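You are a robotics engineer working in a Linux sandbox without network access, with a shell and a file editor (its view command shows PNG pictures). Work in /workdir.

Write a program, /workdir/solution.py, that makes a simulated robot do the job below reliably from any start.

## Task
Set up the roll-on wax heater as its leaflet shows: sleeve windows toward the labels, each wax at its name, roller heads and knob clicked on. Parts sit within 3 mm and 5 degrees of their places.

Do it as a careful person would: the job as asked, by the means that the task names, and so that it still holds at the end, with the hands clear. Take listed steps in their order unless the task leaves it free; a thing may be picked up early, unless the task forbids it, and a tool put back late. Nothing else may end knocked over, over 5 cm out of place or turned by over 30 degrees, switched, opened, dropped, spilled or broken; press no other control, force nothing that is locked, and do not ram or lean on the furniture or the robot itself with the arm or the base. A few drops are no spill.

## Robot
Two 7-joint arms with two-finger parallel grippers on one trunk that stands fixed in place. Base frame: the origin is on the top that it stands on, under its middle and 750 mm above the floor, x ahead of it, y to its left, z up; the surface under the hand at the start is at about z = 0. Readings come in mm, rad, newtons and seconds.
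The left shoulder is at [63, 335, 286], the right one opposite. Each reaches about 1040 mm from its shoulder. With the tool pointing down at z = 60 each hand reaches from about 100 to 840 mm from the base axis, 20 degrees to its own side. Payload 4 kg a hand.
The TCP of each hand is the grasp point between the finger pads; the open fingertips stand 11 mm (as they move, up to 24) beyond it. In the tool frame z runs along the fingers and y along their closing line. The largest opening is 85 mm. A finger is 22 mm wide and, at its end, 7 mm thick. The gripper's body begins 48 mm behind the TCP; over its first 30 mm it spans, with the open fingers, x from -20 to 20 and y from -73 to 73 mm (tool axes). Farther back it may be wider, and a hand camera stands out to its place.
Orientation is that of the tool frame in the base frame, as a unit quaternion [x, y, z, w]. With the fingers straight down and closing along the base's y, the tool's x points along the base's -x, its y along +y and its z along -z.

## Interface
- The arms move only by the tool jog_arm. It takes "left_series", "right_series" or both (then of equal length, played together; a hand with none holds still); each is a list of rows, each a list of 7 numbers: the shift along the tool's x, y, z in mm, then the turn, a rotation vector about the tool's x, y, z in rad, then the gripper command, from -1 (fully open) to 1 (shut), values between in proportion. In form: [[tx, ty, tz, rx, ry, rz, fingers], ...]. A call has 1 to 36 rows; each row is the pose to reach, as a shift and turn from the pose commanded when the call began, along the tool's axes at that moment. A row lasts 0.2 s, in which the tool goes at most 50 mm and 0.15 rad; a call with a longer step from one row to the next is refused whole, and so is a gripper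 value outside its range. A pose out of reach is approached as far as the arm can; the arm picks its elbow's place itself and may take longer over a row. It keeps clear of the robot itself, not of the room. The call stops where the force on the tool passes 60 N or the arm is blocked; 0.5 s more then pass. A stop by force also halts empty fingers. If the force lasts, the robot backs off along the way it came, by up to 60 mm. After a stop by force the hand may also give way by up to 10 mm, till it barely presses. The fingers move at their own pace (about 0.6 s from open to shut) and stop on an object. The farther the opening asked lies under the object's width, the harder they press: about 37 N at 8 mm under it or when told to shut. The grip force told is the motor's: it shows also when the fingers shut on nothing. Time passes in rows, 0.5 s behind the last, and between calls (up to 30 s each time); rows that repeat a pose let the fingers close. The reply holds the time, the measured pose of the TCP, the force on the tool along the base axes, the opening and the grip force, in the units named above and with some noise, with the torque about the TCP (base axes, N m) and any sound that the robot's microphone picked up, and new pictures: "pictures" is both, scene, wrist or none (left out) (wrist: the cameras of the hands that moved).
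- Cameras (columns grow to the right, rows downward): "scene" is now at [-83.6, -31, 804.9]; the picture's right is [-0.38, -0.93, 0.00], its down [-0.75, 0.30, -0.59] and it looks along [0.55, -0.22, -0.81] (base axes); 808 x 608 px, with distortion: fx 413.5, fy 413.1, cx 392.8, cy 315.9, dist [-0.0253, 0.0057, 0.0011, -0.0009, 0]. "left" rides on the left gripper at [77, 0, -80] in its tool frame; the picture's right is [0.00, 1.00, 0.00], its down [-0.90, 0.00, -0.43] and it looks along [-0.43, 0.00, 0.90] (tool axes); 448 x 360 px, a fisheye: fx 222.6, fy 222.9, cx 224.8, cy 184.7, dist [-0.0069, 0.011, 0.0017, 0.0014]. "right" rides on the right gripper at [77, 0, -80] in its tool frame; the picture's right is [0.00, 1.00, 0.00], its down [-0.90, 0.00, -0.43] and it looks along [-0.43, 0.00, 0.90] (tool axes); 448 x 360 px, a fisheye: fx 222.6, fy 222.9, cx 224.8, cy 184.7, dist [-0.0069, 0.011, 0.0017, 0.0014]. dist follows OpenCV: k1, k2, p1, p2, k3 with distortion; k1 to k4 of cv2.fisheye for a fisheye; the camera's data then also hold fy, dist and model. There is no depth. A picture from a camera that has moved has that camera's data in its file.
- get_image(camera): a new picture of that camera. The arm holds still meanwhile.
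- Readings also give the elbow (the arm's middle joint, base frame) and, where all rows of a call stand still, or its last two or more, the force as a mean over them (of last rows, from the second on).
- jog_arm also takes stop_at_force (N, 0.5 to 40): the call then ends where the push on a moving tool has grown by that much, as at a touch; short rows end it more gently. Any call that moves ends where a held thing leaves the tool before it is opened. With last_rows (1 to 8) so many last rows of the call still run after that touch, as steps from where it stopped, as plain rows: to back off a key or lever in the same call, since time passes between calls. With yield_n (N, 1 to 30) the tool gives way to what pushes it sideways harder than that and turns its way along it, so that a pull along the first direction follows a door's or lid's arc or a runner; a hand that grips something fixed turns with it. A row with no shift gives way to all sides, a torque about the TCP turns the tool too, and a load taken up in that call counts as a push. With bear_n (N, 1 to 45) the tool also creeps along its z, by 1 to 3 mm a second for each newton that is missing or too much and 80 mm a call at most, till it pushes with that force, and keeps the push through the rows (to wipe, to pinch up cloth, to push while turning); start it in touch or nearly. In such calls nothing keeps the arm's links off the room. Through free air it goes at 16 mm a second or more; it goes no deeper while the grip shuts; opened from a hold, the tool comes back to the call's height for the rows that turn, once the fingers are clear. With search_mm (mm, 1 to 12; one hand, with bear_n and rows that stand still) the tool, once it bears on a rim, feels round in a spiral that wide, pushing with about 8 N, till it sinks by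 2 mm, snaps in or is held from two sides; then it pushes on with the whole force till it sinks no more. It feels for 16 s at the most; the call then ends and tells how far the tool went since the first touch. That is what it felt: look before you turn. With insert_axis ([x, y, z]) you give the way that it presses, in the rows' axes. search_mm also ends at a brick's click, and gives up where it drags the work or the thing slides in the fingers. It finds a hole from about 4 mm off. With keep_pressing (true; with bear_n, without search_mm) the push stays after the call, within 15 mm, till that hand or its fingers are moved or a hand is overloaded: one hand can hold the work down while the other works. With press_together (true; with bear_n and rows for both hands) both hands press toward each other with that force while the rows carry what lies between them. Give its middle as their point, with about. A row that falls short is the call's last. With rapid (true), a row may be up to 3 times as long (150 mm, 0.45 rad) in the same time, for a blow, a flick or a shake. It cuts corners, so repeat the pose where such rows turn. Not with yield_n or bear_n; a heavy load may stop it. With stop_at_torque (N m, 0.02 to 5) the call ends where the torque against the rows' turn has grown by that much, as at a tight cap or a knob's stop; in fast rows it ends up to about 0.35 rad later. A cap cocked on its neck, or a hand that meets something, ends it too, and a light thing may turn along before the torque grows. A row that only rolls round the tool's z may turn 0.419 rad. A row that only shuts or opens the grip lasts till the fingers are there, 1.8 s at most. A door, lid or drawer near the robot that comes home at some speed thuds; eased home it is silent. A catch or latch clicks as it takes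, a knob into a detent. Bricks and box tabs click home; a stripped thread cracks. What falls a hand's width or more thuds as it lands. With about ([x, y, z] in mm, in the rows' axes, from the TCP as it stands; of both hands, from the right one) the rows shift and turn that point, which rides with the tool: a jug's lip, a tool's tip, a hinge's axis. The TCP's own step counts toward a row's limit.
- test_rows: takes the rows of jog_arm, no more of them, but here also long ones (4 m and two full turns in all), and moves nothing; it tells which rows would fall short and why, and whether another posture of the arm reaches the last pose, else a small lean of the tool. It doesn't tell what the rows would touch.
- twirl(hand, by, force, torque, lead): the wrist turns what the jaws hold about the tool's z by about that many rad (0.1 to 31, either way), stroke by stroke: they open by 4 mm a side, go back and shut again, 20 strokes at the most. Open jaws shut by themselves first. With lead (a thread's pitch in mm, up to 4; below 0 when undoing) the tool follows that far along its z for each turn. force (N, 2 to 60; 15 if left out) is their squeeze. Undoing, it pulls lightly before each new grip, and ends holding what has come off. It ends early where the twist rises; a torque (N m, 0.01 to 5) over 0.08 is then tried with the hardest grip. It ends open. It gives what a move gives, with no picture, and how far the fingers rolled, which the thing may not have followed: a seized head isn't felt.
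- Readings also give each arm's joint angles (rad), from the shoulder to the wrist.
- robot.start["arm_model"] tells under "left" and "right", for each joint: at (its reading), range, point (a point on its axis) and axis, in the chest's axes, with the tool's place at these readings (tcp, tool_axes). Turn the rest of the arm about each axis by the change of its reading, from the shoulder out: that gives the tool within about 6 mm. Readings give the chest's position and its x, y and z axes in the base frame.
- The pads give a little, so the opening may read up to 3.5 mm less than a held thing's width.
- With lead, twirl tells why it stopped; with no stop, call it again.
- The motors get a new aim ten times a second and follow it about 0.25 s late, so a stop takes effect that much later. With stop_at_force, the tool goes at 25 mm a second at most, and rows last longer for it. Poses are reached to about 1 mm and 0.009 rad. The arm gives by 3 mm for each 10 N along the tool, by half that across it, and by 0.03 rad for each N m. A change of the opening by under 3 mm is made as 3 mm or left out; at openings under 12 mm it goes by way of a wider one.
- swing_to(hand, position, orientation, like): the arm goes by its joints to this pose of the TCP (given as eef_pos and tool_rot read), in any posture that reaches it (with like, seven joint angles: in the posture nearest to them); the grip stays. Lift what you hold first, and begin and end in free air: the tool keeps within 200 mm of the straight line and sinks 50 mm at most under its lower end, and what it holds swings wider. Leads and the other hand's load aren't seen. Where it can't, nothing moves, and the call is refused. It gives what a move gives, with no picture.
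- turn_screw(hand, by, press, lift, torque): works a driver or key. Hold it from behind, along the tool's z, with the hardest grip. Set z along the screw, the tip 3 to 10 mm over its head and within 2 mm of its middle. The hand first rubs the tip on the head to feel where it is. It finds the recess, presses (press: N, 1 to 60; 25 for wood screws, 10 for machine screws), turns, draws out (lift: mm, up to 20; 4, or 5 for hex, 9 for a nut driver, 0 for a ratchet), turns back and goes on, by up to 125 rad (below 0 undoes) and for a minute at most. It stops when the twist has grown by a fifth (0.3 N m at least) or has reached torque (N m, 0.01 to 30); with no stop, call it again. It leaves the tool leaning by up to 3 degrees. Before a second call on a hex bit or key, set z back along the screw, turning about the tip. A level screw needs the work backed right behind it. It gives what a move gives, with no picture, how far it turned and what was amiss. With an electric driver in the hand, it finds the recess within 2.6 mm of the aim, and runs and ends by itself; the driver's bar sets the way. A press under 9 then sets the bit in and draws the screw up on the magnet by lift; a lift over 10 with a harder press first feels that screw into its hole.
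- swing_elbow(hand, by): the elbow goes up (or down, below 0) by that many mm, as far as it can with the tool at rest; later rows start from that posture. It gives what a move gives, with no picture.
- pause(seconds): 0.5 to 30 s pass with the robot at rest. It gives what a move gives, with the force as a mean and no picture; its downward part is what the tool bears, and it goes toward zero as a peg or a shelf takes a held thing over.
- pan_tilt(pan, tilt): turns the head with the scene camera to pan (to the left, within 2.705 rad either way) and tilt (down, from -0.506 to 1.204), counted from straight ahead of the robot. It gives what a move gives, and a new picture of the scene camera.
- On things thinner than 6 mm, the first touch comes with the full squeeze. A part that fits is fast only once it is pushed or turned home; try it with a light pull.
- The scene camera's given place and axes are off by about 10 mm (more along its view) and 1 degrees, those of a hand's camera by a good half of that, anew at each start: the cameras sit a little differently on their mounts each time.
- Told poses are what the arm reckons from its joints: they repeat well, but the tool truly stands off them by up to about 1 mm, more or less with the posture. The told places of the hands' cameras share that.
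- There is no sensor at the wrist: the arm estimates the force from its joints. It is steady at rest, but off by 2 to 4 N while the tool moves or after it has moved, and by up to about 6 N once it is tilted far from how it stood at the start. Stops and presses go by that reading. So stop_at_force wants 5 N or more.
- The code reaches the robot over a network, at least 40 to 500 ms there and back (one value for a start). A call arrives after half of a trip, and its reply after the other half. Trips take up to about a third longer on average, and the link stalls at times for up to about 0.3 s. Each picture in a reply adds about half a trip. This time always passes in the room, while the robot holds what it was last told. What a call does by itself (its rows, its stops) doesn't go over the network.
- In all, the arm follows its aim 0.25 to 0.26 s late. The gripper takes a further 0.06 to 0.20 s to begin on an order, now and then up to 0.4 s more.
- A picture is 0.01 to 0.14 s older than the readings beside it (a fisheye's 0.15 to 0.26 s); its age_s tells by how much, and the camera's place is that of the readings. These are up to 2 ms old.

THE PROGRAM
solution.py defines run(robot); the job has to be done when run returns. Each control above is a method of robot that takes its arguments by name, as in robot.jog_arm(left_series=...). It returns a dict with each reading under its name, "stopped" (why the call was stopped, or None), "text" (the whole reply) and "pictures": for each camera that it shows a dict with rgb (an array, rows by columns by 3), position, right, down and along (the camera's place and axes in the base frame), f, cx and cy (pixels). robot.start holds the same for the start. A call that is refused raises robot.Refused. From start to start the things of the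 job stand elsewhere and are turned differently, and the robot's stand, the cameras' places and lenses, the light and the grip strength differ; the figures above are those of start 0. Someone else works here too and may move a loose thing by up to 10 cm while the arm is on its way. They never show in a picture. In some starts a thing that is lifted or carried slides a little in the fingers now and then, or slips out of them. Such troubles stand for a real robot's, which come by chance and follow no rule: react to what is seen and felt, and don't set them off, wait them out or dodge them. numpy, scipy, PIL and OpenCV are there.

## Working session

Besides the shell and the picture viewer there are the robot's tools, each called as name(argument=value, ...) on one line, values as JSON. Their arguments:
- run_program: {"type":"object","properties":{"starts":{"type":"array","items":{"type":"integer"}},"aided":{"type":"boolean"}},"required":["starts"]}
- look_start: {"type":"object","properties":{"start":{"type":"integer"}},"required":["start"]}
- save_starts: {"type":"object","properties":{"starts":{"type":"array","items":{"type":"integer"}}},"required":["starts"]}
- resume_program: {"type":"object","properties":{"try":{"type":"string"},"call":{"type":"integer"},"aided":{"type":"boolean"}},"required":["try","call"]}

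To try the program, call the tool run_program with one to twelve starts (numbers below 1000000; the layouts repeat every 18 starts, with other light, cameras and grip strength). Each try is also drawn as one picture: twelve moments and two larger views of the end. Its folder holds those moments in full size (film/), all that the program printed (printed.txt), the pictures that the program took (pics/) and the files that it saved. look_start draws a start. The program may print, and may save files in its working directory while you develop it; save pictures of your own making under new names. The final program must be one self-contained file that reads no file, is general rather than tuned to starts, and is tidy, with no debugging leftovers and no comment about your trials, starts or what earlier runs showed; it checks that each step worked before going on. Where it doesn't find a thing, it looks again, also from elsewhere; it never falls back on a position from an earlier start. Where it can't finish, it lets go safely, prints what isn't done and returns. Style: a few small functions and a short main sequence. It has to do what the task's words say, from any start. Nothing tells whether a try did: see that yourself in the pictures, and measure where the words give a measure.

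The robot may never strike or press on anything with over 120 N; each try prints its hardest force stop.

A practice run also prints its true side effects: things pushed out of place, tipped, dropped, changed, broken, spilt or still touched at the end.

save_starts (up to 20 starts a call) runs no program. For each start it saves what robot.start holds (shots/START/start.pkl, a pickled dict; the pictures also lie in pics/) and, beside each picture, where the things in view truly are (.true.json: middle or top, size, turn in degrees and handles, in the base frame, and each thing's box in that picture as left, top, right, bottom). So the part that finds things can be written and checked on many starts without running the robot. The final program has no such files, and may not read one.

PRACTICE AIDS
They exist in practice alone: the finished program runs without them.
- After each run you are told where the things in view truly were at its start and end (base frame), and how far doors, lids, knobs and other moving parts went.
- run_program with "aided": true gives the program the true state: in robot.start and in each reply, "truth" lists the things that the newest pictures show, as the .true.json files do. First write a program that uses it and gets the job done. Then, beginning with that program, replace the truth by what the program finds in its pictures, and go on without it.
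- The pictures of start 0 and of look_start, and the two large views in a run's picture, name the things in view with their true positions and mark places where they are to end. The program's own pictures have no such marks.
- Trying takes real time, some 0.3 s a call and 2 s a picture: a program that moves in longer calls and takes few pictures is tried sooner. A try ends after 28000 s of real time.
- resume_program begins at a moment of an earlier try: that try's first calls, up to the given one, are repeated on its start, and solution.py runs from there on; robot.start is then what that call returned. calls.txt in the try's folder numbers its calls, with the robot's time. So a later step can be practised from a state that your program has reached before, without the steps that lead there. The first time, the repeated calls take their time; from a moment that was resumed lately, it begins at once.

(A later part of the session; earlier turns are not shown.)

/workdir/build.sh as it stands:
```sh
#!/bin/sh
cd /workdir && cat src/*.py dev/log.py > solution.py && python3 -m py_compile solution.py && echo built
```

```bash
cd /workdir && cat src/e_bench.py
```

```text
# ---------------------------------------------------------------- the bench: what lies where, and ways through it

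def slab(height):
    return block((-2000, 2000), (-2000, 2000), (-200, height))[None]


def solids(things):
    return np.concatenate([NOTHING, *(thing.blocks for thing in things)])


def level_distance(points, thing):
    """How far points lie, seen from above, from the oblong that an upright thing covers."""
    own, points = thing.shape.points[:, :2], place(inv(thing.pose), points)[:, :2]
    return norm(points - points.clip(own.min(0), own.max(0)), axis=1)


def room(arm, poses, hand, fixed):
    """How far the arm stays from the fixed blocks at each pose; far below zero where it cannot get there."""
    gaps, reached = np.full(len(poses), -999.), arm.strain(poses) < 1
    if reached.any():
        gaps[reached] = clearance(arm.blocks(poses[reached], hand), fixed)
    return gaps


class Bench:
    """What is known of the things on the table, and the moves and looks that keep clear of them."""

    def __init__(self, robot):
        self.robot = robot
        self.arms = [Arm(robot, side) for side in ("left", "right")]    # the one nearer the dock comes first
        self.dock = self.board = self.leaflet = None
        self.loose, self.seated, self.failed_holds = [], [], []
        self.headroom = 280             # hands travel above this, for what has not been seen
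        self.random = np.random.default_rng(0)

    def things(self, *but):
        return [thing for thing in (self.dock, self.leaflet, *self.seated, *self.loose) if thing and thing not in but]

    def blockers(self, *but):
        """What may hide a thing from a camera."""
        return np.concatenate([TRUNK, grown(solids(thing for thing in self.things(*but) if thing.score), -1)])

    def obstacles(self, arm, *but):
        other = self.arms[arm is self.arms[0]]
        resting_arm = other.blocks(other.pose[None], hand_blocks(OPEN, 24))[0] if other.parked else NOTHING
        return np.concatenate([TRUNK, resting_arm, arm.snags, solids(self.things(arm.load, *but))])

    def ground(self, point):
        """The height of the board or the table under a point."""
        return BOARD_TOP * (abs(place(inv(self.board.pose), point)) < self.board.shape.size / 2)[:2].all()

    def detours(self, arm, goal):
        """Ways across to the goal: the spots passed, the length in rows, and a toll for a load over the heater or far off the board."""
        dock, ends = self.dock.pose, np.array([arm.pose[:3, 3], goal[:3, 3]])
        lanes = [place(dock, place(inv(dock), ends[first:]) * X + y * Y)[:, :2] for y in (-120, 120) for first in (0, 1)]
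        arcs = [[arm.shoulder[:2] + r * np.array([np.cos(a), np.sin(a)])] for r in (300, 420, 540) for a in np.arange(-5, 6) * .4]
        zones, ways = ((self.dock, 70, 0), (self.leaflet, 70, 0), (self.board, 60, 180)), []
        for via in [[], *lanes, *arcs]:
            spots = sweep(pose(ends[0]) @ DOWN, pose(ends[1] * (1, 1, 0) + ends[0] * Z) @ DOWN, via=via)[:, :3, 3]
            risk = sum(ramp(level_distance(spots, thing), safe, unsafe).sum() for thing, safe, unsafe in zones if arm.load)
            ways.append((via, len(spots), 3 * risk + 3 * (len(via) > 0)))
        return ways

    def route(self, arm, goal, gap):
        """A free path to the goal: up, across (by a detour if need be) and down; None if there is none."""
        hand = hand_blocks(max(gap, arm.gap), fingertip(min(gap, arm.gap)))
        hand = np.concatenate([hand, arm.grip @ arm.load.shape.blocks]) if arm.load else hand
        fixed = np.concatenate([self.obstacles(arm), slab(0)])
        above = np.concatenate([fixed, slab(self.headroom - 12)])

        def way_out(T, height):
            margin = min(room(arm, T[None], hand, fixed)[0] - 2, 10)
            for step in (0 * X, -70 * T[:3, 2], *(60 * compass(8) + 18 * Z)):
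                aside = pose(step) @ T
                path = np.concatenate([[T], sweep(T, aside)[:99 * step.any()], sweep(aside, arm.aloft(aside, height))])
                if room(arm, path[-1:], hand, above)[0] > 12 and room(arm, path, hand, fixed).min() > margin:
                    return path
            return None

        detours, options = self.detours(arm, goal), []
        for height in range(140, 460, 30):
            up, down = way_out(arm.pose, height), way_out(goal, height)
            for long_way in (False, True) if up is not None and down is not None else ():
                rows, turning = len(up) + len(down) + height / 30, len(sweep(up[-1], down[-1], long_way))
                options += [(rows + max(length, turning) + toll, up, long_way, via, down) for via, length, toll in detours]
        for _, up, long_way, via, down in sorted(options, key=lambda option: option[0]):
            across = sweep(up[-1], down[-1], long_way, via)
            if room(arm, across, hand, above).min() > 12:
                return np.concatenate([up[1:], up[-1:], across, down[::-1]])
        return None

    def go(self, arm, goal, gap=None):
        for get_ready in (arm.untwist, arm.park):
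            get_ready()
            path = self.route(arm, goal, arm.gap if gap is None else gap)
            if path is not None:
                return arm.follow(path, gap)
        self.failed_holds.append(goal)
        raise Trouble(f"the {arm.side} arm finds no free way")

    def view(self, arm, target, distance, direction=-Z, *but):
        """Looks at a point from about this distance and direction; None where the arm cannot get to do that."""
        arm.untwist()
        farther = np.array([1, 1.12, 1.25, 1.45, 1.8])
        poses = np.concatenate([pose(target) @ LEANING @ pose(-EYE - k * distance * GAZE) for k in farther])
        cost = (3 * norm(poses[:, :3, :3] @ GAZE - unit(direction), axis=1) + np.arccos(-poses[:, 2, 2].clip(-1, 1))
                + .12 * abs(arm.posture(poses)[3] - arm.posture(arm.pose)[3]) + np.repeat(2.5 * farther, len(LEANING)))
        poses = poses[np.argsort(cost + arm.strain(poses) ** 2)]
        poses = poses[(arm.strain(poses) < .85) & (poses[:, 2, 3] > self.headroom + 10)][:900]
        poses = poses[~crossed_by(poses[:, :3] @ np.r_[EYE, 1], target, self.blockers(*but)).any(0)]
        fixed = np.concatenate([self.obstacles(arm), slab(self.headroom - 15)])
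        for goal in poses[room(arm, poses, hand_blocks(OPEN, fingertip(OPEN)), fixed) > 15][:6]:
            path = self.route(arm, goal, arm.gap if arm.load else OPEN)
            if path is not None:
                arm.follow(path, None if arm.load else OPEN)
                return arm.look()
        return None

    def views(self, arm, target, distance, heading, count, *but, slant=.6):
        """Looks at a point from so many sides, the first time toward the heading."""
        directions = (place(pose(turn=2 * PI * k / count * Z), unit(heading * (1, 1, 0))) for k in range(count))
        views = [self.view(arm, target, distance, slant * direction - Z, *but) for direction in directions]
        return [view for view in views if view]

    def scene(self, target):
        """The head camera's view of a point."""
        out = target - self.robot.start["pictures"]["scene"]["position"]
        reply = self.robot.pan_tilt(pan=float(np.arctan2(out[1], out[0])),
                                    tilt=float(np.clip(np.arctan2(-out[2], norm(out[:2])), .5, 1.2)))
        return View(reply["pictures"]["scene"])

    def use(self, arm):
        """Gets the other arm out of the way, and this one's camera calibrated."""
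        self.arms[arm is self.arms[0]].park()
        if not arm.calibrated:
            views = self.views(arm, self.dock.middle, 330, self.dock.pose[:3, 0], 3, self.dock, slant=.4)
            calibrate(arm, self.dock, views, self.blockers(self.dock))
            calibrate(arm, self.dock, views + self.close_views_of_dock(arm), self.blockers(self.dock))
            arm.calibrated = True
        return arm

    def close_views_of_dock(self, arm):
        T = self.dock.pose
        views = [self.view(arm, place(T, np.array([x, 0, 30])), 200, T[:3, :3] @ direction, self.dock)
                 for x, direction in ((-60, (.4, 0, -1)), (0, (0, .5, -1)), (60, (-.4, 0, -1)), (0, (0, -.3, -1)))]
        return [view for view in views if view]


# ---------------------------------------------------------------- finding things

SURE, LIKELY = .55, .45                 # scores from which a part counts as seen, and as worth a closer look
LOOKALIKES = [("head", "cover"), WAXES]


def spot_dock(views, middle, radius, blockers, least):
    """The dock, judged view by view, for the camera may not be calibrated yet; None where they do not show it."""
    shape, plan, found = SHAPES["dock"], Plan(views, middle, radius, blockers), []
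    for rest in pose(BOARD_TOP * Z, [0 * Z, PI * Z]):
        for T in plan.peaks(shape, [rest], 3, pool=4):
            T, _ = fit(shape, T, views, blockers, (20, 20, 8, .01, .01, .2), WIDE)
            support = np.concatenate([fit_roughly(shape, T, view, blockers)[1] for view in views])
            found.append(Thing("dock", T, views, score(support)))
    return max((dock for dock in found if dock.score > least), key=lambda dock: dock.score, default=None)


def spot_board(bench, views, least):
    """The board, found by its long edges and then slid along them till its ends fit; None where it does not show."""
    def best(starts):
        fits = [fit(shape, T, views, blockers, (20, 20, 1, .01, .01, .2), WIDE) for T in starts]
        return max(fits, key=lambda fitted: score(fitted[1]), default=(pose(), np.empty(0)))

    shape, blockers = SHAPES["board"], bench.blockers()
    T, _ = best(Plan(views, bench.dock.middle, 300, blockers).peaks(shape, [pose()], 5, pool=4))
    T, support = best(T @ pose(np.arange(-132, 133, 12)[:, None] * X))
    return Thing("board", T) if score(support) > least else None


def find_dock(bench):
    """Finds the dock with the head camera, then with the nearer hand, whose camera is calibrated on it."""
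    for heading in (0, -.9, .9, -.45, .45, -1.7, 1.7):
        for arm in bench.arms:
            arm.park()
        ahead = 450 * np.array([np.cos(heading), np.sin(heading), 0])
        dock = bench.dock = spot_dock([bench.scene(ahead)], ahead, 700, NOTHING, .55)
        if dock:
            bench.arms.sort(key=lambda arm: norm(arm.shoulder - dock.middle))
            views = bench.views(bench.arms[0], dock.middle, 370, dock.pose[:3, :3] @ (1, heading, 0), 3, dock, slant=.36)
            bench.dock = spot_dock(views, dock.middle, 200, TRUNK, .6)
        if bench.dock:
            return calibrate(bench.arms[0], bench.dock, views, TRUNK)
    raise Trouble("the dock is not to be seen")


def survey(bench, arm, shift=(0, 0), height=380):
    """Views from above, all round the dock."""
    ring = [(220, 160), (440, 160), (440, -160), (220, -160), (0, -160), (-220, -160), (-440, -160), (-440, 160), (-220, 160)]
    views = [bench.view(arm, place(bench.dock.pose, np.r_[np.add(spot, shift), 60]), height - 60) for spot in ring]
    return [view for view in views if view]


def shows_through(bench, thing):
    """Whether edges of the heater show that a thing would hide if it really lay there."""
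    behind = [np.empty(0)]
    for view, other in product(thing.views, (bench.dock, *bench.seated)):
        points, *_, support = match_edges(view, other.shape, other.pose, 1.5, bench.blockers(other, thing))
        behind.append(support[crossed_by(points, view.pose[:3, 3], grown(thing.blocks, -1.5)).any(0)])
    return score(np.concatenate(behind)) > .4


def adopt(bench, found, least):
    """Adds the parts that show well enough, lie not beyond the leaflet, and take up no room that something else has."""
    for thing in sorted(found, key=lambda thing: -thing.score):
        body, core = (grown(thing.blocks[None, :1], -by) for by in (6, 99))
        free = min(clearance(body, bench.blockers(bench.leaflet))[0], clearance(core, bench.blockers())[0]) > 0
        on_table = thing.middle[2] > 0 and place(inv(bench.leaflet.pose), thing.middle)[1] < 260
        if thing.score > least and free and on_table and not shows_through(bench, thing):
            bench.loose.append(thing)


def missing(bench):
    """The kinds of the parts that have not been seen for sure, one entry for each part."""
    sure = [thing.kind for thing in bench.seated + bench.loose if thing.score > SURE]
    return [kind for kind in PARTS for _ in range((1 if kind in ("knob", *WAXES) else 3) - sure.count(kind))]


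def take_stock(bench):
    """Finds the dock, the leaflet, the board and the loose parts."""
    find_dock(bench)
    arm, dock = bench.arms[0], bench.dock
    views = dock.views + survey(bench, arm)
    where = Plan(views[:3], dock.middle, 600, TRUNK).leaflet()
    if where is None:
        where = Plan(views + [bench.scene(dock.middle)], dock.middle, 700, TRUNK).leaflet()
    if where is None:
        raise Trouble("the leaflet is not to be seen, so the hands cannot be kept clear of it")
    bench.leaflet, bench.headroom = Thing("leaflet", where, score=1.), 125
    calibrate(arm, dock, views + bench.close_views_of_dock(arm), bench.blockers(dock))
    arm.calibrated = True
    bench.board = spot_board(bench, views, .35) or spot_board(bench, survey(bench, arm, (60, 0), 300), .2)
    if not bench.board:
        raise Trouble("the board is not to be seen")
    plan = Plan(views, dock.middle, 620, bench.blockers())
    adopt(bench, locate(plan, missing(bench), RESTS, 4), LIKELY)


def search_from_head(bench, step, least):
    """Looks for a step's part with the head camera, whose place is set right by the dock."""
    dock = bench.dock
    for arm in bench.arms:
        arm.park()
    for x in (-200, 200):
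        view = bench.scene(place(dock.pose, x * X))
        seen, _ = fit_roughly(dock.shape, dock.pose, view, bench.blockers(dock))
        view.told = dock.pose @ inv(seen) @ view.told
        adopt(bench, locate(Plan([view], dock.middle, 700, bench.blockers()), [step.kind] * 3, RESTS, 4), least)


def search_on_heater(bench, step, least):
    """Looks whether a step's part has fallen into its seat, or onto the dock or what stands in it."""
    heater = [bench.dock, *bench.seated]
    views = bench.views(bench.use(bench.arms[0]), bench.dock.middle + 60 * Z, 280, bench.dock.pose[:3, 1], 4, *heater, slant=.4)
    if not views:
        return
    part = settle(Thing(step.kind, step.goal), views, bench.blockers())
    if (part.score > SURE and norm(part.middle - place(step.goal, part.shape.middle)) < step.depth + 10
            and all(other.holders != step.holders for other in bench.loose)):
        part.holders = step.holders
        return bench.loose.append(part)
    plan = Plan(views, bench.dock.middle, 260, bench.blockers())
    tops = {round(place(thing.pose, thing.shape.points)[:, 2].max() / 6) * 6 for thing in heater}
    ways = [(RESTS + LEANS, 4), (LEANS, min(tops)), *((RESTS, top) for top in tops)]
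    adopt(bench, [thing for rests, ground in ways for thing in locate(plan, [step.kind], rests, ground)], least)


def search_all_round(bench, step, least):
    """Looks for a step's part with a hand camera, from other places than before."""
    views = survey(bench, bench.use(bench.arms[0]), bench.random.uniform(-90, 90, 2), 300)
    plan = Plan(views, bench.dock.middle, 700, bench.blockers())
    adopt(bench, locate(plan, [step.kind] * 3, RESTS, 4) + locate(plan, [step.kind], LEANS, 4), least)


def inspect(bench, part, least):
    """Looks at a part from close by; where it is not as thought, finds out what lies around there.

    Gives the part as it now lies, or None.
    """
    arm = bench.use(bench.arms[0])
    lost, spot = not part.score, part.middle
    if lost:
        bench.loose.remove(part)
        spot = spot * (1, 1, 0) + 30 * Z
        views = bench.views(arm, spot, 280, arm.shoulder - spot, 3, bench.dock, *bench.seated, slant=.4)
    else:
        side = part.pose[:3, 1 if abs(part.pose[2, 1]) < .7 else 0]
        views = bench.views(arm, spot, 180, side * np.sign(side @ (spot - arm.pose[:3, 3]) + 1e-6), 2, part)
        bench.loose.remove(part)
        if views and jiggle(settle(part, views, bench.blockers()), bench.blockers()).score > least and (
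                part.holders or not shows_through(bench, part)):
            rivals = [settle(Thing(kind, part.pose), views, bench.blockers())
                      for group in LOOKALIKES if part.kind in group for kind in group if kind != part.kind]
            best = max([part, *rivals], key=lambda thing: thing.score)
            lay_flat(best, bench.ground(best.middle), bench.blockers())
            bench.loose.append(best)
            return best if best is part else None
        views += bench.views(arm, spot, 280, np.cross(Z, side), 2, slant=.4)
    if views:
        for near in [thing for thing in bench.loose if norm((thing.middle - spot)[:2]) < 200]:
            if settle(near, best_views(views, near, bench.blockers(near)) or near.views, bench.blockers(near)).score < LIKELY:
                bench.loose.remove(near)
        plan, kinds = Plan(views, spot, 230, bench.blockers()), list(dict.fromkeys([part.kind, *missing(bench)]))
        adopt(bench, locate(plan, kinds, RESTS, 4) + locate(plan, [part.kind], LEANS, 4), least - .05)
    return None
```

```bash
cd /workdir && cat src/f_plan.py dev/log.py dev/x_draw.py
```

```text
# ---------------------------------------------------------------- choosing how to hold and carry a part

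HOLDS = {"knob": ((10,), (6, 3, 0)),    # where on a part's axis the fingers aim, and how far their tips go past that
         "sleeve": ((72, 82, 44, 16, 6), (10, 4, -2, -8, -14)),
         **{wax: ((91, 70, 51, 30, 12), (10, 4, -2, -8, -14)) for wax in WAXES},
         "head": ((6,), (4.3, 2, 0, -2, -4)),
         "cover": ((12,), (7, 4, 1, -2))}
BACK_OFF = 50                           # a hand comes to a part, and leaves it, along its fingers from this far
HOVER = 45                              # a part is brought this high over its place before it is looked at
TURNED = [*RESTS, -PI / 2 * X, -PI / 2 * Y]    # the ways in which a part may be set down to be taken anew
Move = namedtuple("Move", "cost arm skew grip width opening end release seats")


@cache
def grips(kind):
    """All ways to hold a part: the tool's poses in its frame, the widths held, and a cost for poor holds."""
    shape, (anchors, depths) = SHAPES[kind], HOLDS[kind]
    yaws = np.arange(0, 2 * PI, PI / 12 if kind == "knob" else PI / 2)
    yaw, pitch, anchor, depth = np.array(list(product(yaws, np.arange(24) * PI / 12, anchors, depths))).T
    widths = np.where(abs(np.cos(yaw)) > .5, *shape.size[1::-1]).round() if kind != "knob" else 0 * yaw + 30
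    tips = pose(anchor[:, None] * Z, yaw[:, None] * Z) @ pose(turn=pitch[:, None] * Y) @ DOWN @ pose(depth[:, None] * Z)
    pad = np.array([(x, 0, -z, 1) for x in np.arange(-10, 11, 2) for z in np.arange(1, 36, 2)]).T
    area = 4 * (abs(inv(shape.blocks[0]) @ tips @ pad)[:, :3].max(1) < 1).sum(1)
    palm = clearance(tips[:, None] @ block((-20, 20), (-40, 40), (-120, -48)), shape.blocks)
    good = (area > 80) & (palm > 0)
    cost = 1 - np.minimum(area / 450, 1) + .02 * (depths[0] - depth) + .4 * (widths > shape.size[1] + 1)
    return (tips @ pose(-fingertip(widths)[:, None] * Z))[good], widths[good], cost[good]


def skewed(part, skew):
    """The pose of a part after the closing fingers have turned it on the spot by this angle."""
    return pose(part.middle, skew * Z) @ pose(-part.middle) @ part.pose


def access(bench, arm, part, poses, widths, holders=(), skew=0.):
    """What it costs to open and shut the fingers on a part at each pose, and how wide they may open there."""
    spans = widths * np.cos(skew) + (part.shape.size[:2].sum() - widths) * abs(np.sin(skew))
    cost, opening = np.full(len(poses), np.inf), spans + 8
    fixed = bench.obstacles(arm, part, *holders)
    floor = np.concatenate([slab(0), solids([*holders, bench.board])])
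    ways = [poses @ pose(-back * Z) for back in (0, BACK_OFF / 2, BACK_OFF)]
    strain = np.max([arm.strain(way) for way in (*ways, raised(poses, HOVER))], 0)
    possible = (poses[:, 2, 2] < -.45) & (abs(poses[:, 2, 1]) < .65) & (strain < .93) & (opening < OPEN)
    for (width, span), spare in product(set(zip(widths, spans)), (9, 20)):
        which, gap = np.flatnonzero(possible & (widths == width)), min(span + spare, OPEN)
        hand = hand_blocks(gap, fingertip(width))
        which = which[room(arm, poses[which], np.concatenate([hand, hand_blocks(width, fingertip(width))[:8]]), floor) > 1.4]
        gaps = np.min([room(arm, way[which], hand, fixed) for way in ways], 0)
        new = np.where(gaps > 2, .5 * (spare < 20) + 12 / gaps.clip(1) ** 1.5, np.inf)
        opening[which] = np.where(new < cost[which], gap, opening[which])
        cost[which] = np.minimum(new, cost[which])
    low_camera = ramp(poses[:, 2] @ np.r_[EYE, 1], 75, 25)
    return cost + 1.5 * np.arccos(-poses[:, 2, 2].clip(-1, 1)) ** 2 + strain ** 2 + 2 * low_camera + 6 * abs(skew), opening


def cloth_under(part, poses, widths):
    """For each pose, how much of the place for the open fingertips shows the colour of the towel."""
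    tips = np.array([(x, side, 25, 1) for x in (-12, 12) for side in (-1, 1)], float)
    points = np.einsum("nij,nkj->nki", poses[:, :3], tips * np.c_[0 * widths + 1, widths / 2 + 12, np.ones((len(widths), 2))][:, None])
    shown = [cv2.remap(view.colours[COLOURS.index("teal")], np.float32(view.project(points)), None, cv2.INTER_NEAREST)
             for view in part.views]
    return np.min(shown, 0).mean(1) / 255


def failed_before(bench, poses):
    """For each pose, how often taking or seating a part has failed with the tool much like that."""
    return sum((abs(poses[:, :3, 1] @ T[:3, 1]) > .9) & (poses[:, :3, 2] @ T[:3, 2] > .95)
               & (norm(np.cross(poses[:, :3, 3] - T[:3, 3], T[:3, 2]), axis=1) < 20) for T in bench.failed_holds)


def resting_places(bench, part, turns):
    """Poses in which the part could be set down on free parts of the board, turned in these ways."""
    board, shape = bench.board.pose, part.shape
    spots = np.array([(x, y, BOARD_TOP) for x in range(-340, 341, 20) for y in range(-60, 61, 15)])
    level = raised(board, -board[2, 3])
    others = np.concatenate([TRUNK, solids(bench.things(part))])
    free = clearance((level @ pose(spots))[:, None] @ block((-1, 1), (-1, 1), (2, 110)), others, 110)
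    worth = free - .25 * abs(norm((place(level, spots) - bench.arms[0].shoulder)[:, :2], axis=1) - 450)
    poses = []
    for turn, yaw in product(turns, np.arange(12) * PI / 6):
        rest = pose(turn=yaw * Z) @ resting(shape, turn, 0)
        spread = abs((rest @ shape.blocks[0])[:2, :3]).sum(1)
        left = np.where((free > 30) & (abs(spots[:, :2]) + spread < bench.board.shape.size[:2] / 2 - 10).all(1), worth, -np.inf)
        for _ in range(6):
            if np.isfinite(left).any():
                spot = spots[left.argmax()]
                poses.append(level @ pose(spot) @ rest)
                left[norm(spots - spot, axis=1) < 70] = -np.inf
    poses = np.reshape(poses, (-1, 4, 4))
    return poses[clearance(poses[:, None] @ shape.blocks, others) > 12]


def moves(bench, arm, part, where, skew, ends, step):
    """The ways for an arm to take a part from where it lies to each of the ends; with a step, into its seat."""
    holds, widths, cost = grips(part.kind)
    chosen = (holds[:, 2, 2] < (-.95 if step else 1)) & (widths < (part.shape.size[1] + 1 if skew else OPEN))
    holds, widths, cost = holds[chosen], widths[chosen], cost[chosen]
    taking, openings = access(bench, arm, part, where @ holds, widths, part.holders, skew)
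    cost = cost + taking + 1.5 * failed_before(bench, where @ holds)
    if where is part.pose and part.views:
        cost += 4 * cloth_under(part, where @ holds, widths)
    if step:
        cost += 8 * (1 + holds[:, 2, 2])
    end, hold = (index.ravel() for index in np.meshgrid(np.arange(len(ends)), np.argsort(cost)[:np.isfinite(cost).sum()]))
    poses = ends[end] @ holds[hold]
    rough = cost[hold] + 1.5 * np.arccos(-poses[:, 2, 2].clip(-1, 1)) ** 2 + arm.strain(poses) ** 2
    rough[(poses[:, 2, 2] > -.45) | (arm.strain(poses) > .93)] = np.inf
    best = np.argsort(rough)[:min(np.isfinite(rough).sum(), 4000)]
    end, hold, poses = end[best], hold[best], poses[best]
    leaving, releases = access(bench, arm, part, poses, widths[hold], step.holders if step else ())
    if step:
        leaving += np.where(arm.strain(raised(poses, step.depth + HOVER)) > .93, np.inf, 1.5 * failed_before(bench, poses))
    total, found = cost[hold] + leaving, {}
    for i in np.argsort(total)[:np.isfinite(total).sum()]:
        found.setdefault(end[i], Move(total[i], arm, skew, holds[hold[i]], widths[hold[i]], openings[hold[i]],
                                      ends[end[i]], releases[i], bool(step)))
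    return list(found.values())


def plan_move(bench, arms, part, where, step, stops, skew=0.):
    """The first of the moves that take a part to its seat with so many stops to set it down; None if there are none."""
    if stops:
        ends = resting_places(bench, part, RESTS[:1] if stops == 1 else TURNED)
    else:
        ends = step.goal @ pose(turn=step.turns[:, None] * Z)
    options = [move for arm in arms for move in moves(bench, arm, part, where, skew, ends, None if stops else step)]
    options.sort(key=lambda move: move.cost)
    if not stops:
        return next(iter(options), None)
    scored = []
    for move in options[::len(options) // 40 + 1][:40 // stops]:
        onward = plan_move(bench, arms, part, move.end, step, stops - 1)
        if onward:
            scored.append(move._replace(cost=move.cost + onward.cost))
        if len(scored) > 3:
            break
    return min(scored, key=lambda move: move.cost, default=None)


def choose_move(bench, part, step):
    """A move that brings a part on its way: with few stops, with ease, and with the nearer arm if it can."""
    skews = (.2, -.2, .35, -.35, .5, -.5) if abs(part.pose[2, 2]) > .99 and not part.holders else ()
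    ways = [(1, 0, 0), (1, 1, 0), (1, 2, 0), *((1, 1, skew) for skew in skews), (2, 0, 0), (2, 1, 0), (2, 2, 0), (2, 3, 0)]
    best = None
    for count, stops, skew in ways:
        if best and best.cost < 4 + 3 * stops + 8 * (count - 1) + 6 * abs(skew):
            continue
        move = plan_move(bench, bench.arms[:count], part, skewed(part, skew) if skew else part.pose, step, stops, skew)
        if move:
            move = move._replace(cost=move.cost + stops + 3 * (count - 1))
            best = min(best or move, move, key=lambda option: option.cost)
    if best:
        return best
    ends = resting_places(bench, part, TURNED)  # with no whole way in sight, another place may open one
    options = [move for arm in bench.arms for move in moves(bench, arm, part, part.pose, 0., ends, None)]
    return min(options, key=lambda move: move.cost + 4 * bench.random.random(), default=None)


def plan_push(bench, arm, part):
    """The pose from which the shut fingers can push a part farthest into the open, and the shift that does it."""
    points, hand = place(part.pose, part.shape.points), hand_blocks(0, fingertip(0))
    fixed, ways = bench.obstacles(arm, part), compass(24)
    free = np.array([clearance(pose(k * ways)[:, None] @ part.blocks, fixed, 60) for k in (0, 12, 25, 50)])
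    worth = free[2:].sum(0) - .5 * level_distance(part.middle + 50 * ways, bench.board) + 15 * bench.random.random(len(ways))
    for i in np.argsort(-worth):
        if free[1:, i].min() < min(free[0, i], 3) - 1:
            continue
        for behind in (12, 22, 34):
            tip = part.middle + ways[i] * (((points - part.middle) @ ways[i]).min() - behind)
            tip[2] = max(points[:, 2].min(), BOARD_TOP) + 9
            poses, shift = pose(tip) @ LEANING @ pose(-fingertip(0) * Z), pose((50 + behind - 10) * ways[i])
            gaps = np.min([*(room(arm, raised(poses, up), hand, bench.obstacles(arm)) for up in (0, 25, 50)),
                           *(room(arm, pose(k * shift[:3, 3]) @ poses, hand, fixed) for k in (.5, 1))], 0)
            if gaps.max() > 2.5:
                square = abs(poses[:, :3, 1] @ ways[i])
                ease = gaps.clip(0, 6) - 20 * poses[:, 2, 2] + 2 * square - 3 * arm.strain(poses)
                return poses[np.argmax(np.where(gaps > 2.5, ease, -np.inf))], shift
    raise Trouble(f"the hands have no way to get at the {part.kind}")

import pickle as _pickle, time as _time
_REC=[]
def trace(tag,**data):
    if _REC: _REC[0].note(tag,dict(data,call=_REC[0].n,cpu=_time.process_time()))
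class _Rec:
    def __init__(s, robot):
        s._r=robot; s.start=robot.start; s.Refused=robot.Refused; s._f=open('log.pkl','wb'); s.n=0; s._dump(('start',{},robot.start)); _REC.append(s)
    def _dump(s,x):
        n,a,r=x
        if isinstance(r,dict):
            r=dict(r); r['pictures']={k:{**p,'rgb':cv2.imencode('.png',p['rgb'])[1]} for k,p in (r.get('pictures') or {}).items()}
        _pickle.dump((n,a,r),s._f); s._f.flush()
    def note(s,tag,data): _pickle.dump(('note',tag,data),s._f); s._f.flush()
    def __getattr__(s,n):
        def f(**a):
            s.n+=1
            try: r=getattr(s._r,n)(**a)
            except s.Refused as e:
                s._dump((n,a,str(e))); raise
            s._dump((n,a,r)); return r
        return f
_run=run
_print=print
def print(*a): _print(*a); trace('print',text=' '.join(map(str,a)))
def run(robot): return _run(_Rec(robot))
def _run(robot):
    bench=Bench(robot); take_stock(bench); trace("stock", things=[(t.kind, t.score, t.pose) for t in bench.things() + [bench.board] if t], mount=bench.arms[0].mount)
    arm=bench.arms[0]
    for kind in ('cover','head','knob','aloe','cover','rose'):
        c=[p for p in bench.loose if p.kind==kind and p.score>SURE]
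        part=c and inspect(bench,c[0],.5)
        if not part: continue
        before=part.middle; tilt=part.pose[2,2]
        tried(kind,push_out,bench,part)
        r=robot.get_image(camera=arm.side)
        t=min((t for t in r['truth'] if kind in t['name']),key=lambda t:norm(t['centre']-before),default=None)
        print(kind,'upright %.1f'%tilt,'moved',t and (t['centre']-before).round(),t and t['tilt'])
        inspect(bench,part,.5)
    arm.park()
```

```bash
cd /workdir && cat src/g_job.py
```

```text
# ---------------------------------------------------------------- taking and putting

def move_with_dock(bench, where):
    shift = where @ inv(bench.dock.pose)
    for thing in (bench.dock, *bench.seated):
        thing.pose = shift @ thing.pose


def track_dock(bench, arm, views):
    """Keeps the dock and what sits in it where the views show them; if it has gone from there, finds it anew."""
    dock, blockers = bench.dock, bench.blockers(bench.dock)
    T, support = fit(dock.shape, dock.pose, views, blockers, (3, 3, .1, .0005, .0005, .02))
    trace("dock", n=len(support), score=score(support), off=between(dock.pose, T))
    if len(support) < 40 or score(support) > .35:
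        return move_with_dock(bench, T)
    views = bench.views(arm, dock.middle, 350, dock.pose[:3, 0], 3, dock, *bench.seated, slant=.36)
    found = spot_dock(views, dock.middle, 300, bench.blockers(dock, *bench.seated), .45)
    if found:
        move_with_dock(bench, found.pose)
    raise Trouble("the dock is not where it was")


def see_load(bench, arm, view):
    """Finds from a picture how the part sits in the fingers, for it may have slid down or swung."""
    part, blockers = arm.load, bench.blockers(arm.load)
    downward = arm.pose @ pose(turn=np.arctan2(-arm.pose[2, 0], -arm.pose[2, 2]) * Y)

    def refit(x, z, turn):
        start = downward @ pose((x, 0, z), turn * Y) @ inv(downward) @ part.pose
        return fit(part.shape, start, [view], blockers, (5, .3, 5, .005, .15, .005), (9, 6, 4, 3, 2, 2, 1.5), arm.pose)

    def worth(fitted):
        slide = between(arm.pose, fitted[0] @ inv(arm.grip))
        return merit(fitted) - .2 * norm(slide[:3]) - 12 * norm(slide[3:])

    kept = fit(part.shape, part.pose, [view], blockers, (.8, .3, .8, .005, .012, .005), (3, 2, 2, 1.5), arm.pose)
    slides = product((0, -6, 6), range(-7, 36, 7), (0, -.2, .2, -.45, .45)) if score(kept[1]) < .6 else [(0, 0, 0)]
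    slid = max((refit(*slide) for slide in slides), key=worth)
    T, support = slid if score(slid[1]) > max(score(kept[1]) + .06, .45) and worth(slid) > merit(kept) + 2 else kept
    trace("load", n=len(support), kept=score(kept[1]), slid=score(slid[1]), off=between(arm.pose, T @ inv(arm.grip)))
    if score(support) > .3:
        part.pose, arm.grip = T, inv(arm.pose) @ T


def aim(bench, arm, end, holders=()):
    """The tool's pose that puts the held part at the pose end, if the hand still has room there."""
    goal = end @ inv(arm.grip)
    shut, opened = (hand_blocks(arm.gap + spare, fingertip(arm.gap)) for spare in (0, 8))
    if (room(arm, goal[None], opened, bench.obstacles(arm, *holders))[0] < 1
            or room(arm, goal[None], shut, solids([*holders, bench.board]))[0] < -2):
        raise Trouble(f"the {arm.load.kind} has slid so that the hand has no room to put it in its place")
    return goal


def back_off(arm, gap):
    """Opens the fingers so wide and draws them back."""
    arm.load = None
    arm.jog([arm.pose], gap)
    arm.follow(sweep(arm.pose, arm.pose @ pose(-BACK_OFF * Z)))


def give_up_grip(bench, arm, goal, opening, why):
    bench.failed_holds.append(goal)
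    back_off(arm, opening)
    raise Trouble(why)


def pick(bench, arm, part, move):
    """Takes a part, after a last look that it is still there."""
    bench.go(arm, skewed(part, move.skew) @ move.grip @ pose(-BACK_OFF * Z), move.opening)
    T, support = fit(part.shape, part.pose, [arm.look()], bench.blockers(part), (1.5, 1.5, .5, .01, .01, .04))
    trace("pick", n=len(support), score=score(support), off=between(part.pose, T))
    if score(support) < .45 * part.score:
        part.score = 0
        bench.failed_holds.append(part.pose @ move.grip)
        raise Trouble(f"the {part.kind} is not where it was")
    part.pose = T
    goal = skewed(part, move.skew) @ move.grip
    arm.follow(sweep(arm.pose, goal @ pose(-(BACK_OFF - 10) * Z)))
    if arm.feel(goal, 9) and norm(arm.pose[:3, 3] - goal[:3, 3]) > 2.5:
        give_up_grip(bench, arm, goal, move.opening, f"the fingers met something on their way to the {part.kind}")
    arm.jog([arm.pose], move.width - 8)
    trace("shut", gap=arm.gap, off=between(goal, arm.pose))
    if not -4 < arm.gap - move.width < 2.5 + 35 * abs(move.skew):
        give_up_grip(bench, arm, goal, move.opening, f"the fingers shut to {arm.gap:.0f} mm, which is not the {part.kind}")
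    arm.load, arm.grip = part, inv(move.grip)
    lift = 25 + min(1.5 * part.shape.size[2], 70) * bool(part.holders)
    part.holders = []
    arm.follow(sweep(arm.pose, raised(arm.pose, lift)))


def set_down(bench, arm, end, release):
    """Sets the held part down so that it lies as in the pose end."""
    part = arm.load
    bench.go(arm, raised(end, HOVER) @ inv(arm.grip))
    see_load(bench, arm, arm.look())
    goal = aim(bench, arm, end)
    arm.follow(sweep(arm.pose, raised(goal, HOVER)))
    touched = arm.feel(raised(goal, 8), 9) or arm.feel(raised(goal, -40), 6, 1.5)
    trace("down", touched=touched, off=between(goal, arm.pose))
    if not touched:
        raise Trouble(f"nothing bears the {part.kind} where it was to be set down")
    part.views = []
    back_off(arm, release)


def put_aside(bench, arm):
    """Sets whatever the hand holds down on a free place, lying as nearly as may be as it does now."""
    part = arm.load
    turns = [Rotation.align_vectors(Z * np.sign(part.pose[2, axis] + 1e-6), np.eye(3)[axis])[0].as_rotvec()
             for axis in np.argsort(-abs(part.pose[2, :3]))[:2]]
    for lift in (0, 5, 12):
        ends = raised(resting_places(bench, part, turns), lift)
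        cost, releases = access(bench, arm, part, ends @ inv(arm.grip), np.full(len(ends), arm.gap))
        if np.isfinite(cost).any():
            best = np.argmin(cost + bench.random.random(len(cost)))
            return set_down(bench, arm, ends[best], releases[best])
    raise Trouble(f"there is no free place for the {part.kind}")


def push_out(bench, part):
    """Pushes a part that the fingers cannot get round into the open, with their shut tips."""
    arm = bench.use(bench.arms[0])
    start, shift = plan_push(bench, arm, part)
    bench.go(arm, raised(start, 50), 0)
    if not arm.feel(start, 8):
        arm.feel(shift @ start, 15)
    trace("push", off=between(shift @ start, arm.pose), shift=shift[:3, 3], lean=start[2, 2])
    part.score = 0
    arm.follow(sweep(arm.pose, pose(50 * Z - .15 * shift[:3, 3]) @ arm.pose))


# ---------------------------------------------------------------- the steps of the leaflet

class Step:
    """One part to be seated at an offset in its holder, which is the dock or the part of an earlier step.

    Over its seat it meets the holder's rim at the height depth, and is caught in it below the height caught.
    """

    def __init__(self, name, kind, holder, offset, depth, caught, clicks=False):
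        self.name, self.kind, self.holder, self.offset = name, kind, holder, offset
        self.depth, self.caught, self.clicks = depth, caught, clicks
        self.turns = np.arange(0, 2 * PI, {"knob": PI / 6, "sleeve": 2 * PI}.get(kind, PI))    # that change nothing
        self.part, self.clicked, self.tries = None, False, 0

    @property
    def holders(self):
        """What lies under the part, from the dock up."""
        return [*self.holder.holders, self.holder.part] if isinstance(self.holder, Step) else [self.holder]

    @property
    def goal(self):
        return self.holders[-1].pose @ pose(self.offset)

    def nearest(self, T):
        """Of the poses that count as seated, the one nearest to T."""
        return min(self.goal @ pose(turn=self.turns[:, None] * Z), key=lambda goal: norm(between(goal, T)[3:]))

    def height(self, T):
        return T[2, 3] - self.goal[2, 3]

    def holds(self, T, height=3):
        """Whether a part that is seen at T sits in this seat, or at most so much over it; a click counts for much."""
        rim = pose(self.depth * Z)
        off = between(self.nearest(T) @ rim, T @ rim) / (2 if self.clicked else 1)
        return norm(off[:2]) < 4 and -3 < off[2] < height and norm(off[3:5]) < .09 and (abs(off[5]) < .09 or self.kind == "knob")


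def read_labels(dock):
    """The waxes in the order of the pockets, told by the colours of their labels."""
    def suits(x, wax):
        points = place(dock.pose, np.array([(x + dx, dy, 36.) for dx in range(-24, 25, 4) for dy in (-35, -19)]))
        return sum(cv2.remap(view.colours[COLOURS.index(wax)], np.float32(view.project(points[None])), None,
                             cv2.INTER_NEAREST).mean() for view in dock.views)

    return max(permutations(WAXES), key=lambda order: sum(map(suits, POCKETS, order)))


def leaflet_steps(dock):
    order = read_labels(dock)
    knob = Step("knob", "knob", dock, (128, 4, 36), 11, 4, clicks=True)
    sleeves = [Step(f"{wax} sleeve", "sleeve", dock, (x, 8, 16), 20, 10) for wax, x in zip(order, POCKETS)]
    waxes = [Step(f"{wax} cartridge", wax, sleeve, (0, 0, 10), 78, 58) for wax, sleeve in zip(order, sleeves)]
    heads = [Step(f"{wax.kind} roller head", "head", wax, (0, 0, 102), 8, 7, clicks=True) for wax in waxes]
    covers = [Step(f"{wax} cover", "cover", head, (0, 0, 12), 17, 4) for wax, head in zip(order, heads)]
    return [knob, *sleeves, *waxes, *heads, *covers]


def see_holder(bench, arm, holder, view):
    """Where a holder shows in a picture; its edges lie close together, so the fit starts from several places."""
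    blockers, doubt = bench.blockers(holder), (1.2, 1.2, .05, .0005, .0005, .015)
    fits = [fit(holder.shape, holder.pose @ pose(shift), [view], blockers, doubt, (2.5, 2, 1.5, 1.5))
            for shift in product((0, -3, 3), (0, -3, 3), [0])]
    T, support = max(fits, key=lambda fitted: score(fitted[1]) + .06 * (fitted is fits[0]))
    trace("holder", n=len(support), first=score(fits[0][1]), score=score(support), off=between(holder.pose, T))
    if len(support) > 20 and score(support) < .3:
        track_dock(bench, arm, [view])
        raise Trouble(f"the {holder.kind} does not show where it was")
    return T


def line_up(bench, arm, step):
    """Looks at the held part and its holder; gives the tool's pose that seats the part."""
    view, holder = arm.look(), step.holders[-1]
    see_load(bench, arm, view)
    seen = see_holder(bench, arm, holder, view)
    return aim(bench, arm, seen @ inv(holder.pose) @ step.nearest(arm.load.pose), step.holders)


def press(arm, stages):
    """Presses straight down, stage by stage (force, step) till a click is heard, and then once more."""
    for force, step in stages:
        arm.feel(raised(arm.pose, -12 - force / 1.5), force, step)
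        trace("press", force=force, z=arm.pose[2, 3], clicked=arm.clicked)
        if arm.clicked:
            arm.feel(raised(arm.pose, -25), 22, 1.5)
            return


def insert(bench, arm, step, attempt):
    """Lowers the held part into its holder, feeling for the opening if it meets the rim; tells whether it went in."""
    def over():
        return arm.pose[2, 3] - goal[2, 3]

    beside = place(pose(turn=2.5 * attempt * Z), 1.4 * X) * (attempt > 0)     # later attempts aim a little to the side
    for height in (14, 5):
        goal = pose(beside) @ line_up(bench, arm, step)
        if arm.feel(raised(goal, step.depth + height), 9):
            trace("early", over=over())
            arm.grip = inv(arm.pose) @ raised(arm.load.pose, step.depth - step.height(arm.load.pose))   # it hangs lower
            return False
        arm.follow([raised(goal, step.depth + height)])
    arm.clicked = False
    arm.feel(raised(goal, -8), 8, 2 if step.depth < 30 else 3)
    trace("touch", over=over(), off=between(goal, arm.pose))
    if over() > step.caught + (1 if attempt % 2 else 2.5):
        arm.jog([arm.pose], bear_n=15, search_mm=3 + attempt // 2, insert_axis=(-arm.pose[2, :3]).tolist())
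        trace("spiral", over=over(), off=between(goal, arm.pose), why=str(arm.reply["stopped"])[29:80])
    if step.clicks and over() < step.caught + 2.5:
        press(arm, ((26, 1.3), (40, 1.3)))
    elif not step.clicks and 2 < over() < step.depth - 8:
        arm.feel(raised(arm.pose, -over() - 12), 15, 3)
    see_load(bench, arm, arm.look())
    trace("in", over=step.height(arm.load.pose), clicked=arm.clicked)
    return step.clicks and arm.clicked or step.height(arm.load.pose) < step.caught


def seat(bench, arm, step, move):
    """Brings the held part over its holder, puts it in and lets go."""
    part = arm.load
    bench.go(arm, raised(move.end, step.depth + HOVER) @ inv(arm.grip))
    for attempt in range(6):
        if insert(bench, arm, step, attempt):
            part.pose, part.holders = raised(step.nearest(part.pose), step.height(part.pose)), step.holders
            back_off(arm, move.release)
            step.clicked = step.clicks and arm.clicked
            return
        arm.follow(sweep(arm.pose, raised(arm.pose, max(step.depth + 30 - step.height(part.pose), 20))))
    bench.failed_holds.append(move.end @ move.grip)
    raise Trouble(f"the {step.name} does not go in")


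def press_on_top(bench, arm, step, part):
    """Pushes a part home with the fingertips: shut ones, or on a sleeve one on each wall."""
    gap, top = 26 * (part.kind == "sleeve"), part.shape.points[:, 2].max()
    goals = step.nearest(part.pose) @ pose((top + fingertip(gap)) * Z, [0 * Z, PI * Z]) @ DOWN
    free = room(arm, goals, hand_blocks(gap, fingertip(gap)), bench.obstacles(arm, part, *step.holders))
    goal = goals[np.argmin(arm.strain(goals) + (free < 5))]
    above = raised(goal, max(step.height(part.pose), 0) + 30)
    bench.go(arm, above, gap)
    arm.clicked = False
    arm.feel(raised(goal, -5), 8 if step.clicks else 20, 3)
    trace("top", over=arm.pose[2, 3] - goal[2, 3])
    if step.clicks:
        press(arm, ((30, 1.3), (40, 1.3), (40, 4)))
    arm.follow(sweep(arm.pose, raised(above, 20)))
    step.clicked = step.clicks and arm.clicked


def sits(bench, arm, step, part):
    """Looks whether a part sits as it should, from the labels' side and in doubt from more; notes how it lies."""
    views, height = [arm.look()], step.height(part.pose)
    for direction in ((0, .7, -1), (.6, .2, -1), (-.6, .2, -1)):
        seated = step.nearest(part.pose)
        view = bench.view(arm, place(seated, part.shape.middle), 190, bench.dock.pose[:3, :3] @ direction, part, *step.holders)
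        views += [view] if view else []
        track_dock(bench, arm, views)
        blockers, starts = bench.blockers(part), raised(step.nearest(part.pose), np.array([0, height]))
        part.pose, support = max((fit(part.shape, T, views, blockers, (3, 3, 4, .05, .05, .1)) for T in starts), key=merit)
        part.score = score(support) if part.kind != "sleeve" else settle(part, views, blockers).score
        trace("check", score=part.score, off=between(step.nearest(part.pose), part.pose))
        if part.score > .35 and step.holds(part.pose):
            part.pose = step.nearest(part.pose)
            return True
    part.score *= part.score > .35
    return False


def find_part(bench, step):
    """The loose part for a step that is easiest to take, freshly seen from close by."""
    def ease(part):
        move = plan_move(bench, bench.arms[:1], part, part.pose, step, 0)
        on_heater = level_distance(part.middle[None], bench.dock)[0] == 0
        return ((move.cost if move else 20) + 10 * (part.score < SURE) + 8 * max(part.tries - 2, 0)
                - 20 * on_heater - 50 * (part.holders == step.holders))

    def known():
        return [part for part in bench.loose if part.kind == step.kind]

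    searches = [search_from_head, search_all_round, search_on_heater, search_all_round]
    if step.tries > 4 and step.kind in missing(bench) or min((part.tries for part in known()), default=0) > 3:
        searches[step.tries % 4](bench, step, LIKELY)
    for looks in range(14):
        lost, least = next((part for part in bench.loose if not part.score), None), max(SURE - .015 * looks, LIKELY)
        if lost:
            inspect(bench, lost, least)
            if step.kind in missing(bench) and level_distance(lost.middle[None], bench.dock)[0] < 120:
                search_on_heater(bench, step, LIKELY)
            trace("lost", kind=step.kind, things=[(t.kind, t.score, t.pose) for t in known()])
        elif known():
            part = inspect(bench, min(known(), key=ease), least)
            trace("inspect", kind=step.kind, found=part and (part.score, part.pose))
            if part:
                part.tries += 1
                return part
        elif searches:
            searches.pop(0)(bench, step, LIKELY - .03 * (3 - len(searches)))
            trace("search", kind=step.kind, left=len(searches), things=[(t.kind, t.score, t.pose) for t in known()])
    raise Trouble(f"no {step.kind} is to be seen")


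def try_step(bench, step):
    """Brings a part one move nearer to its seat; once it is there, sees that it sits right."""
    for arm in bench.arms:
        if arm.load:
            put_aside(bench, arm)
    part, arm = find_part(bench, step), bench.arms[0]
    if not step.holds(part.pose, step.caught + 2):
        move = choose_move(bench, part, step)
        if not move:
            return push_out(bench, part)
        trace("move", name=step.name, side=move.arm.side, cost=move.cost, seats=move.seats, skew=move.skew, grip=move.grip, end=move.end, part=part.pose)
        arm, step.clicked = bench.use(move.arm), False
        pick(bench, arm, part, move)
        if not move.seats:
            return set_down(bench, arm, move.end, min(move.release - move.width + arm.gap, OPEN))
        seat(bench, arm, step, move)
    if not step.clicked and (step.clicks or step.height(part.pose) > 3):
        arm = bench.use(bench.arms[0])
        press_on_top(bench, arm, step, part)
    if not sits(bench, arm, step, part):
        raise Trouble(f"the {step.name} does not show in its seat as it should")
    if step.clicks and not step.clicked:
        print(f"No click was heard from the {step.name}, but it sits at its depth.")
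    step.part, part.holders, arm.snags = part, step.holders, NOTHING
    bench.loose.remove(part)
    bench.seated.append(part)


def look_over(bench, step):
    """Looks again at a part that was seated, and takes its step up again if it has come out."""
    for arm in bench.arms:
        if arm.load:
            put_aside(bench, arm)
    part = step.part
    if not sits(bench, bench.use(bench.arms[0]), step, part):
        step.part = None
        bench.seated.remove(part)
        bench.loose.append(part)
        raise Trouble("it no longer sits in its place")


def clear_hand(bench, arm):
    if arm.load:
        put_aside(bench, arm)
    arm.park()


def tried(name, action, bench, *arguments):
    """Tells whether an action went without trouble, and prints the trouble if not."""
    try:
        action(bench, *arguments)
    except (Trouble, bench.robot.Refused) as trouble:
        print(f"{name}: {trouble}")
        return False
    return True


def work_through(bench, steps):
    """Works on the first step that is not done, till all are or that one has been tried too often."""
    while (step := next((step for step in steps if not step.part), None)) and step.tries < 15:
        step.tries += 1
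        if not tried(step.name, try_step, bench, step) and isinstance(step.holder, Step):
            tried(step.holder.name, look_over, bench, step.holder)


def run(robot):
    bench, steps = Bench(robot), []
    if any(tried("first look", take_stock, bench) for _ in range(3)):
        trace("stock", things=[(t.kind, t.score, t.pose) for t in bench.things() + [bench.board] if t], mount=bench.arms[0].mount)
        steps = leaflet_steps(bench.dock)
        work_through(bench, steps)
        for step in steps:
            if step.part and step.kind in ("knob", "cover"):
                tried(step.name, look_over, bench, step)
        work_through(bench, steps)
    for arm in bench.arms:
        any(tried(f"{arm.side} hand", clear_hand, bench, arm) for _ in range(3))
    undone = [step.name for step in steps if not step.part] if steps else ["everything"]
    print("Not done: " + ", ".join(undone) if undone else "The heater is set up.")
```

```bash
cd /workdir && ./build.sh && cat dev/x_draw.py >> solution.py && python3 -m py_compile solution.py && ls runs | tail -5
```

```text
built
018_start64
018_start65
018_start68
019_start1
019_start8
05:50 planner fixed (skew grips, way_out routes); dev/plan_all.sh dry-runs all layouts; dev/calls.py RUN lo hi prints calls. Runs in one call are parallel (~25 min for a full job)
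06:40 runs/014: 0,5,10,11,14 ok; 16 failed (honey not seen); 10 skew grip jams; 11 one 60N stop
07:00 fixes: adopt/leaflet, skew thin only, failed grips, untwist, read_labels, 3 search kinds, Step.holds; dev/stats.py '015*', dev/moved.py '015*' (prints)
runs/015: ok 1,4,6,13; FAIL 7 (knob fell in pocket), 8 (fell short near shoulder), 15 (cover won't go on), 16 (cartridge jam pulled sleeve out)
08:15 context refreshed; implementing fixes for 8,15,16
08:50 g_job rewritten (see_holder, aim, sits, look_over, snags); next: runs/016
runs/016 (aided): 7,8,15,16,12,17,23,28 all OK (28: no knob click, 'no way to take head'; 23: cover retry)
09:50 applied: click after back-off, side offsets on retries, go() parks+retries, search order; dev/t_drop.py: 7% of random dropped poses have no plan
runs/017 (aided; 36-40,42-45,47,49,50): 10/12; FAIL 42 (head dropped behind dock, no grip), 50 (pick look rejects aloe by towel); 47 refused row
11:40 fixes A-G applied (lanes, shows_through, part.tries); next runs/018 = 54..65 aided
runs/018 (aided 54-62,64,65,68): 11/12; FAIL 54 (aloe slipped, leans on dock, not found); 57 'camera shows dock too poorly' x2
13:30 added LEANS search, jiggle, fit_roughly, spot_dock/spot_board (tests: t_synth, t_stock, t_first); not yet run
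```

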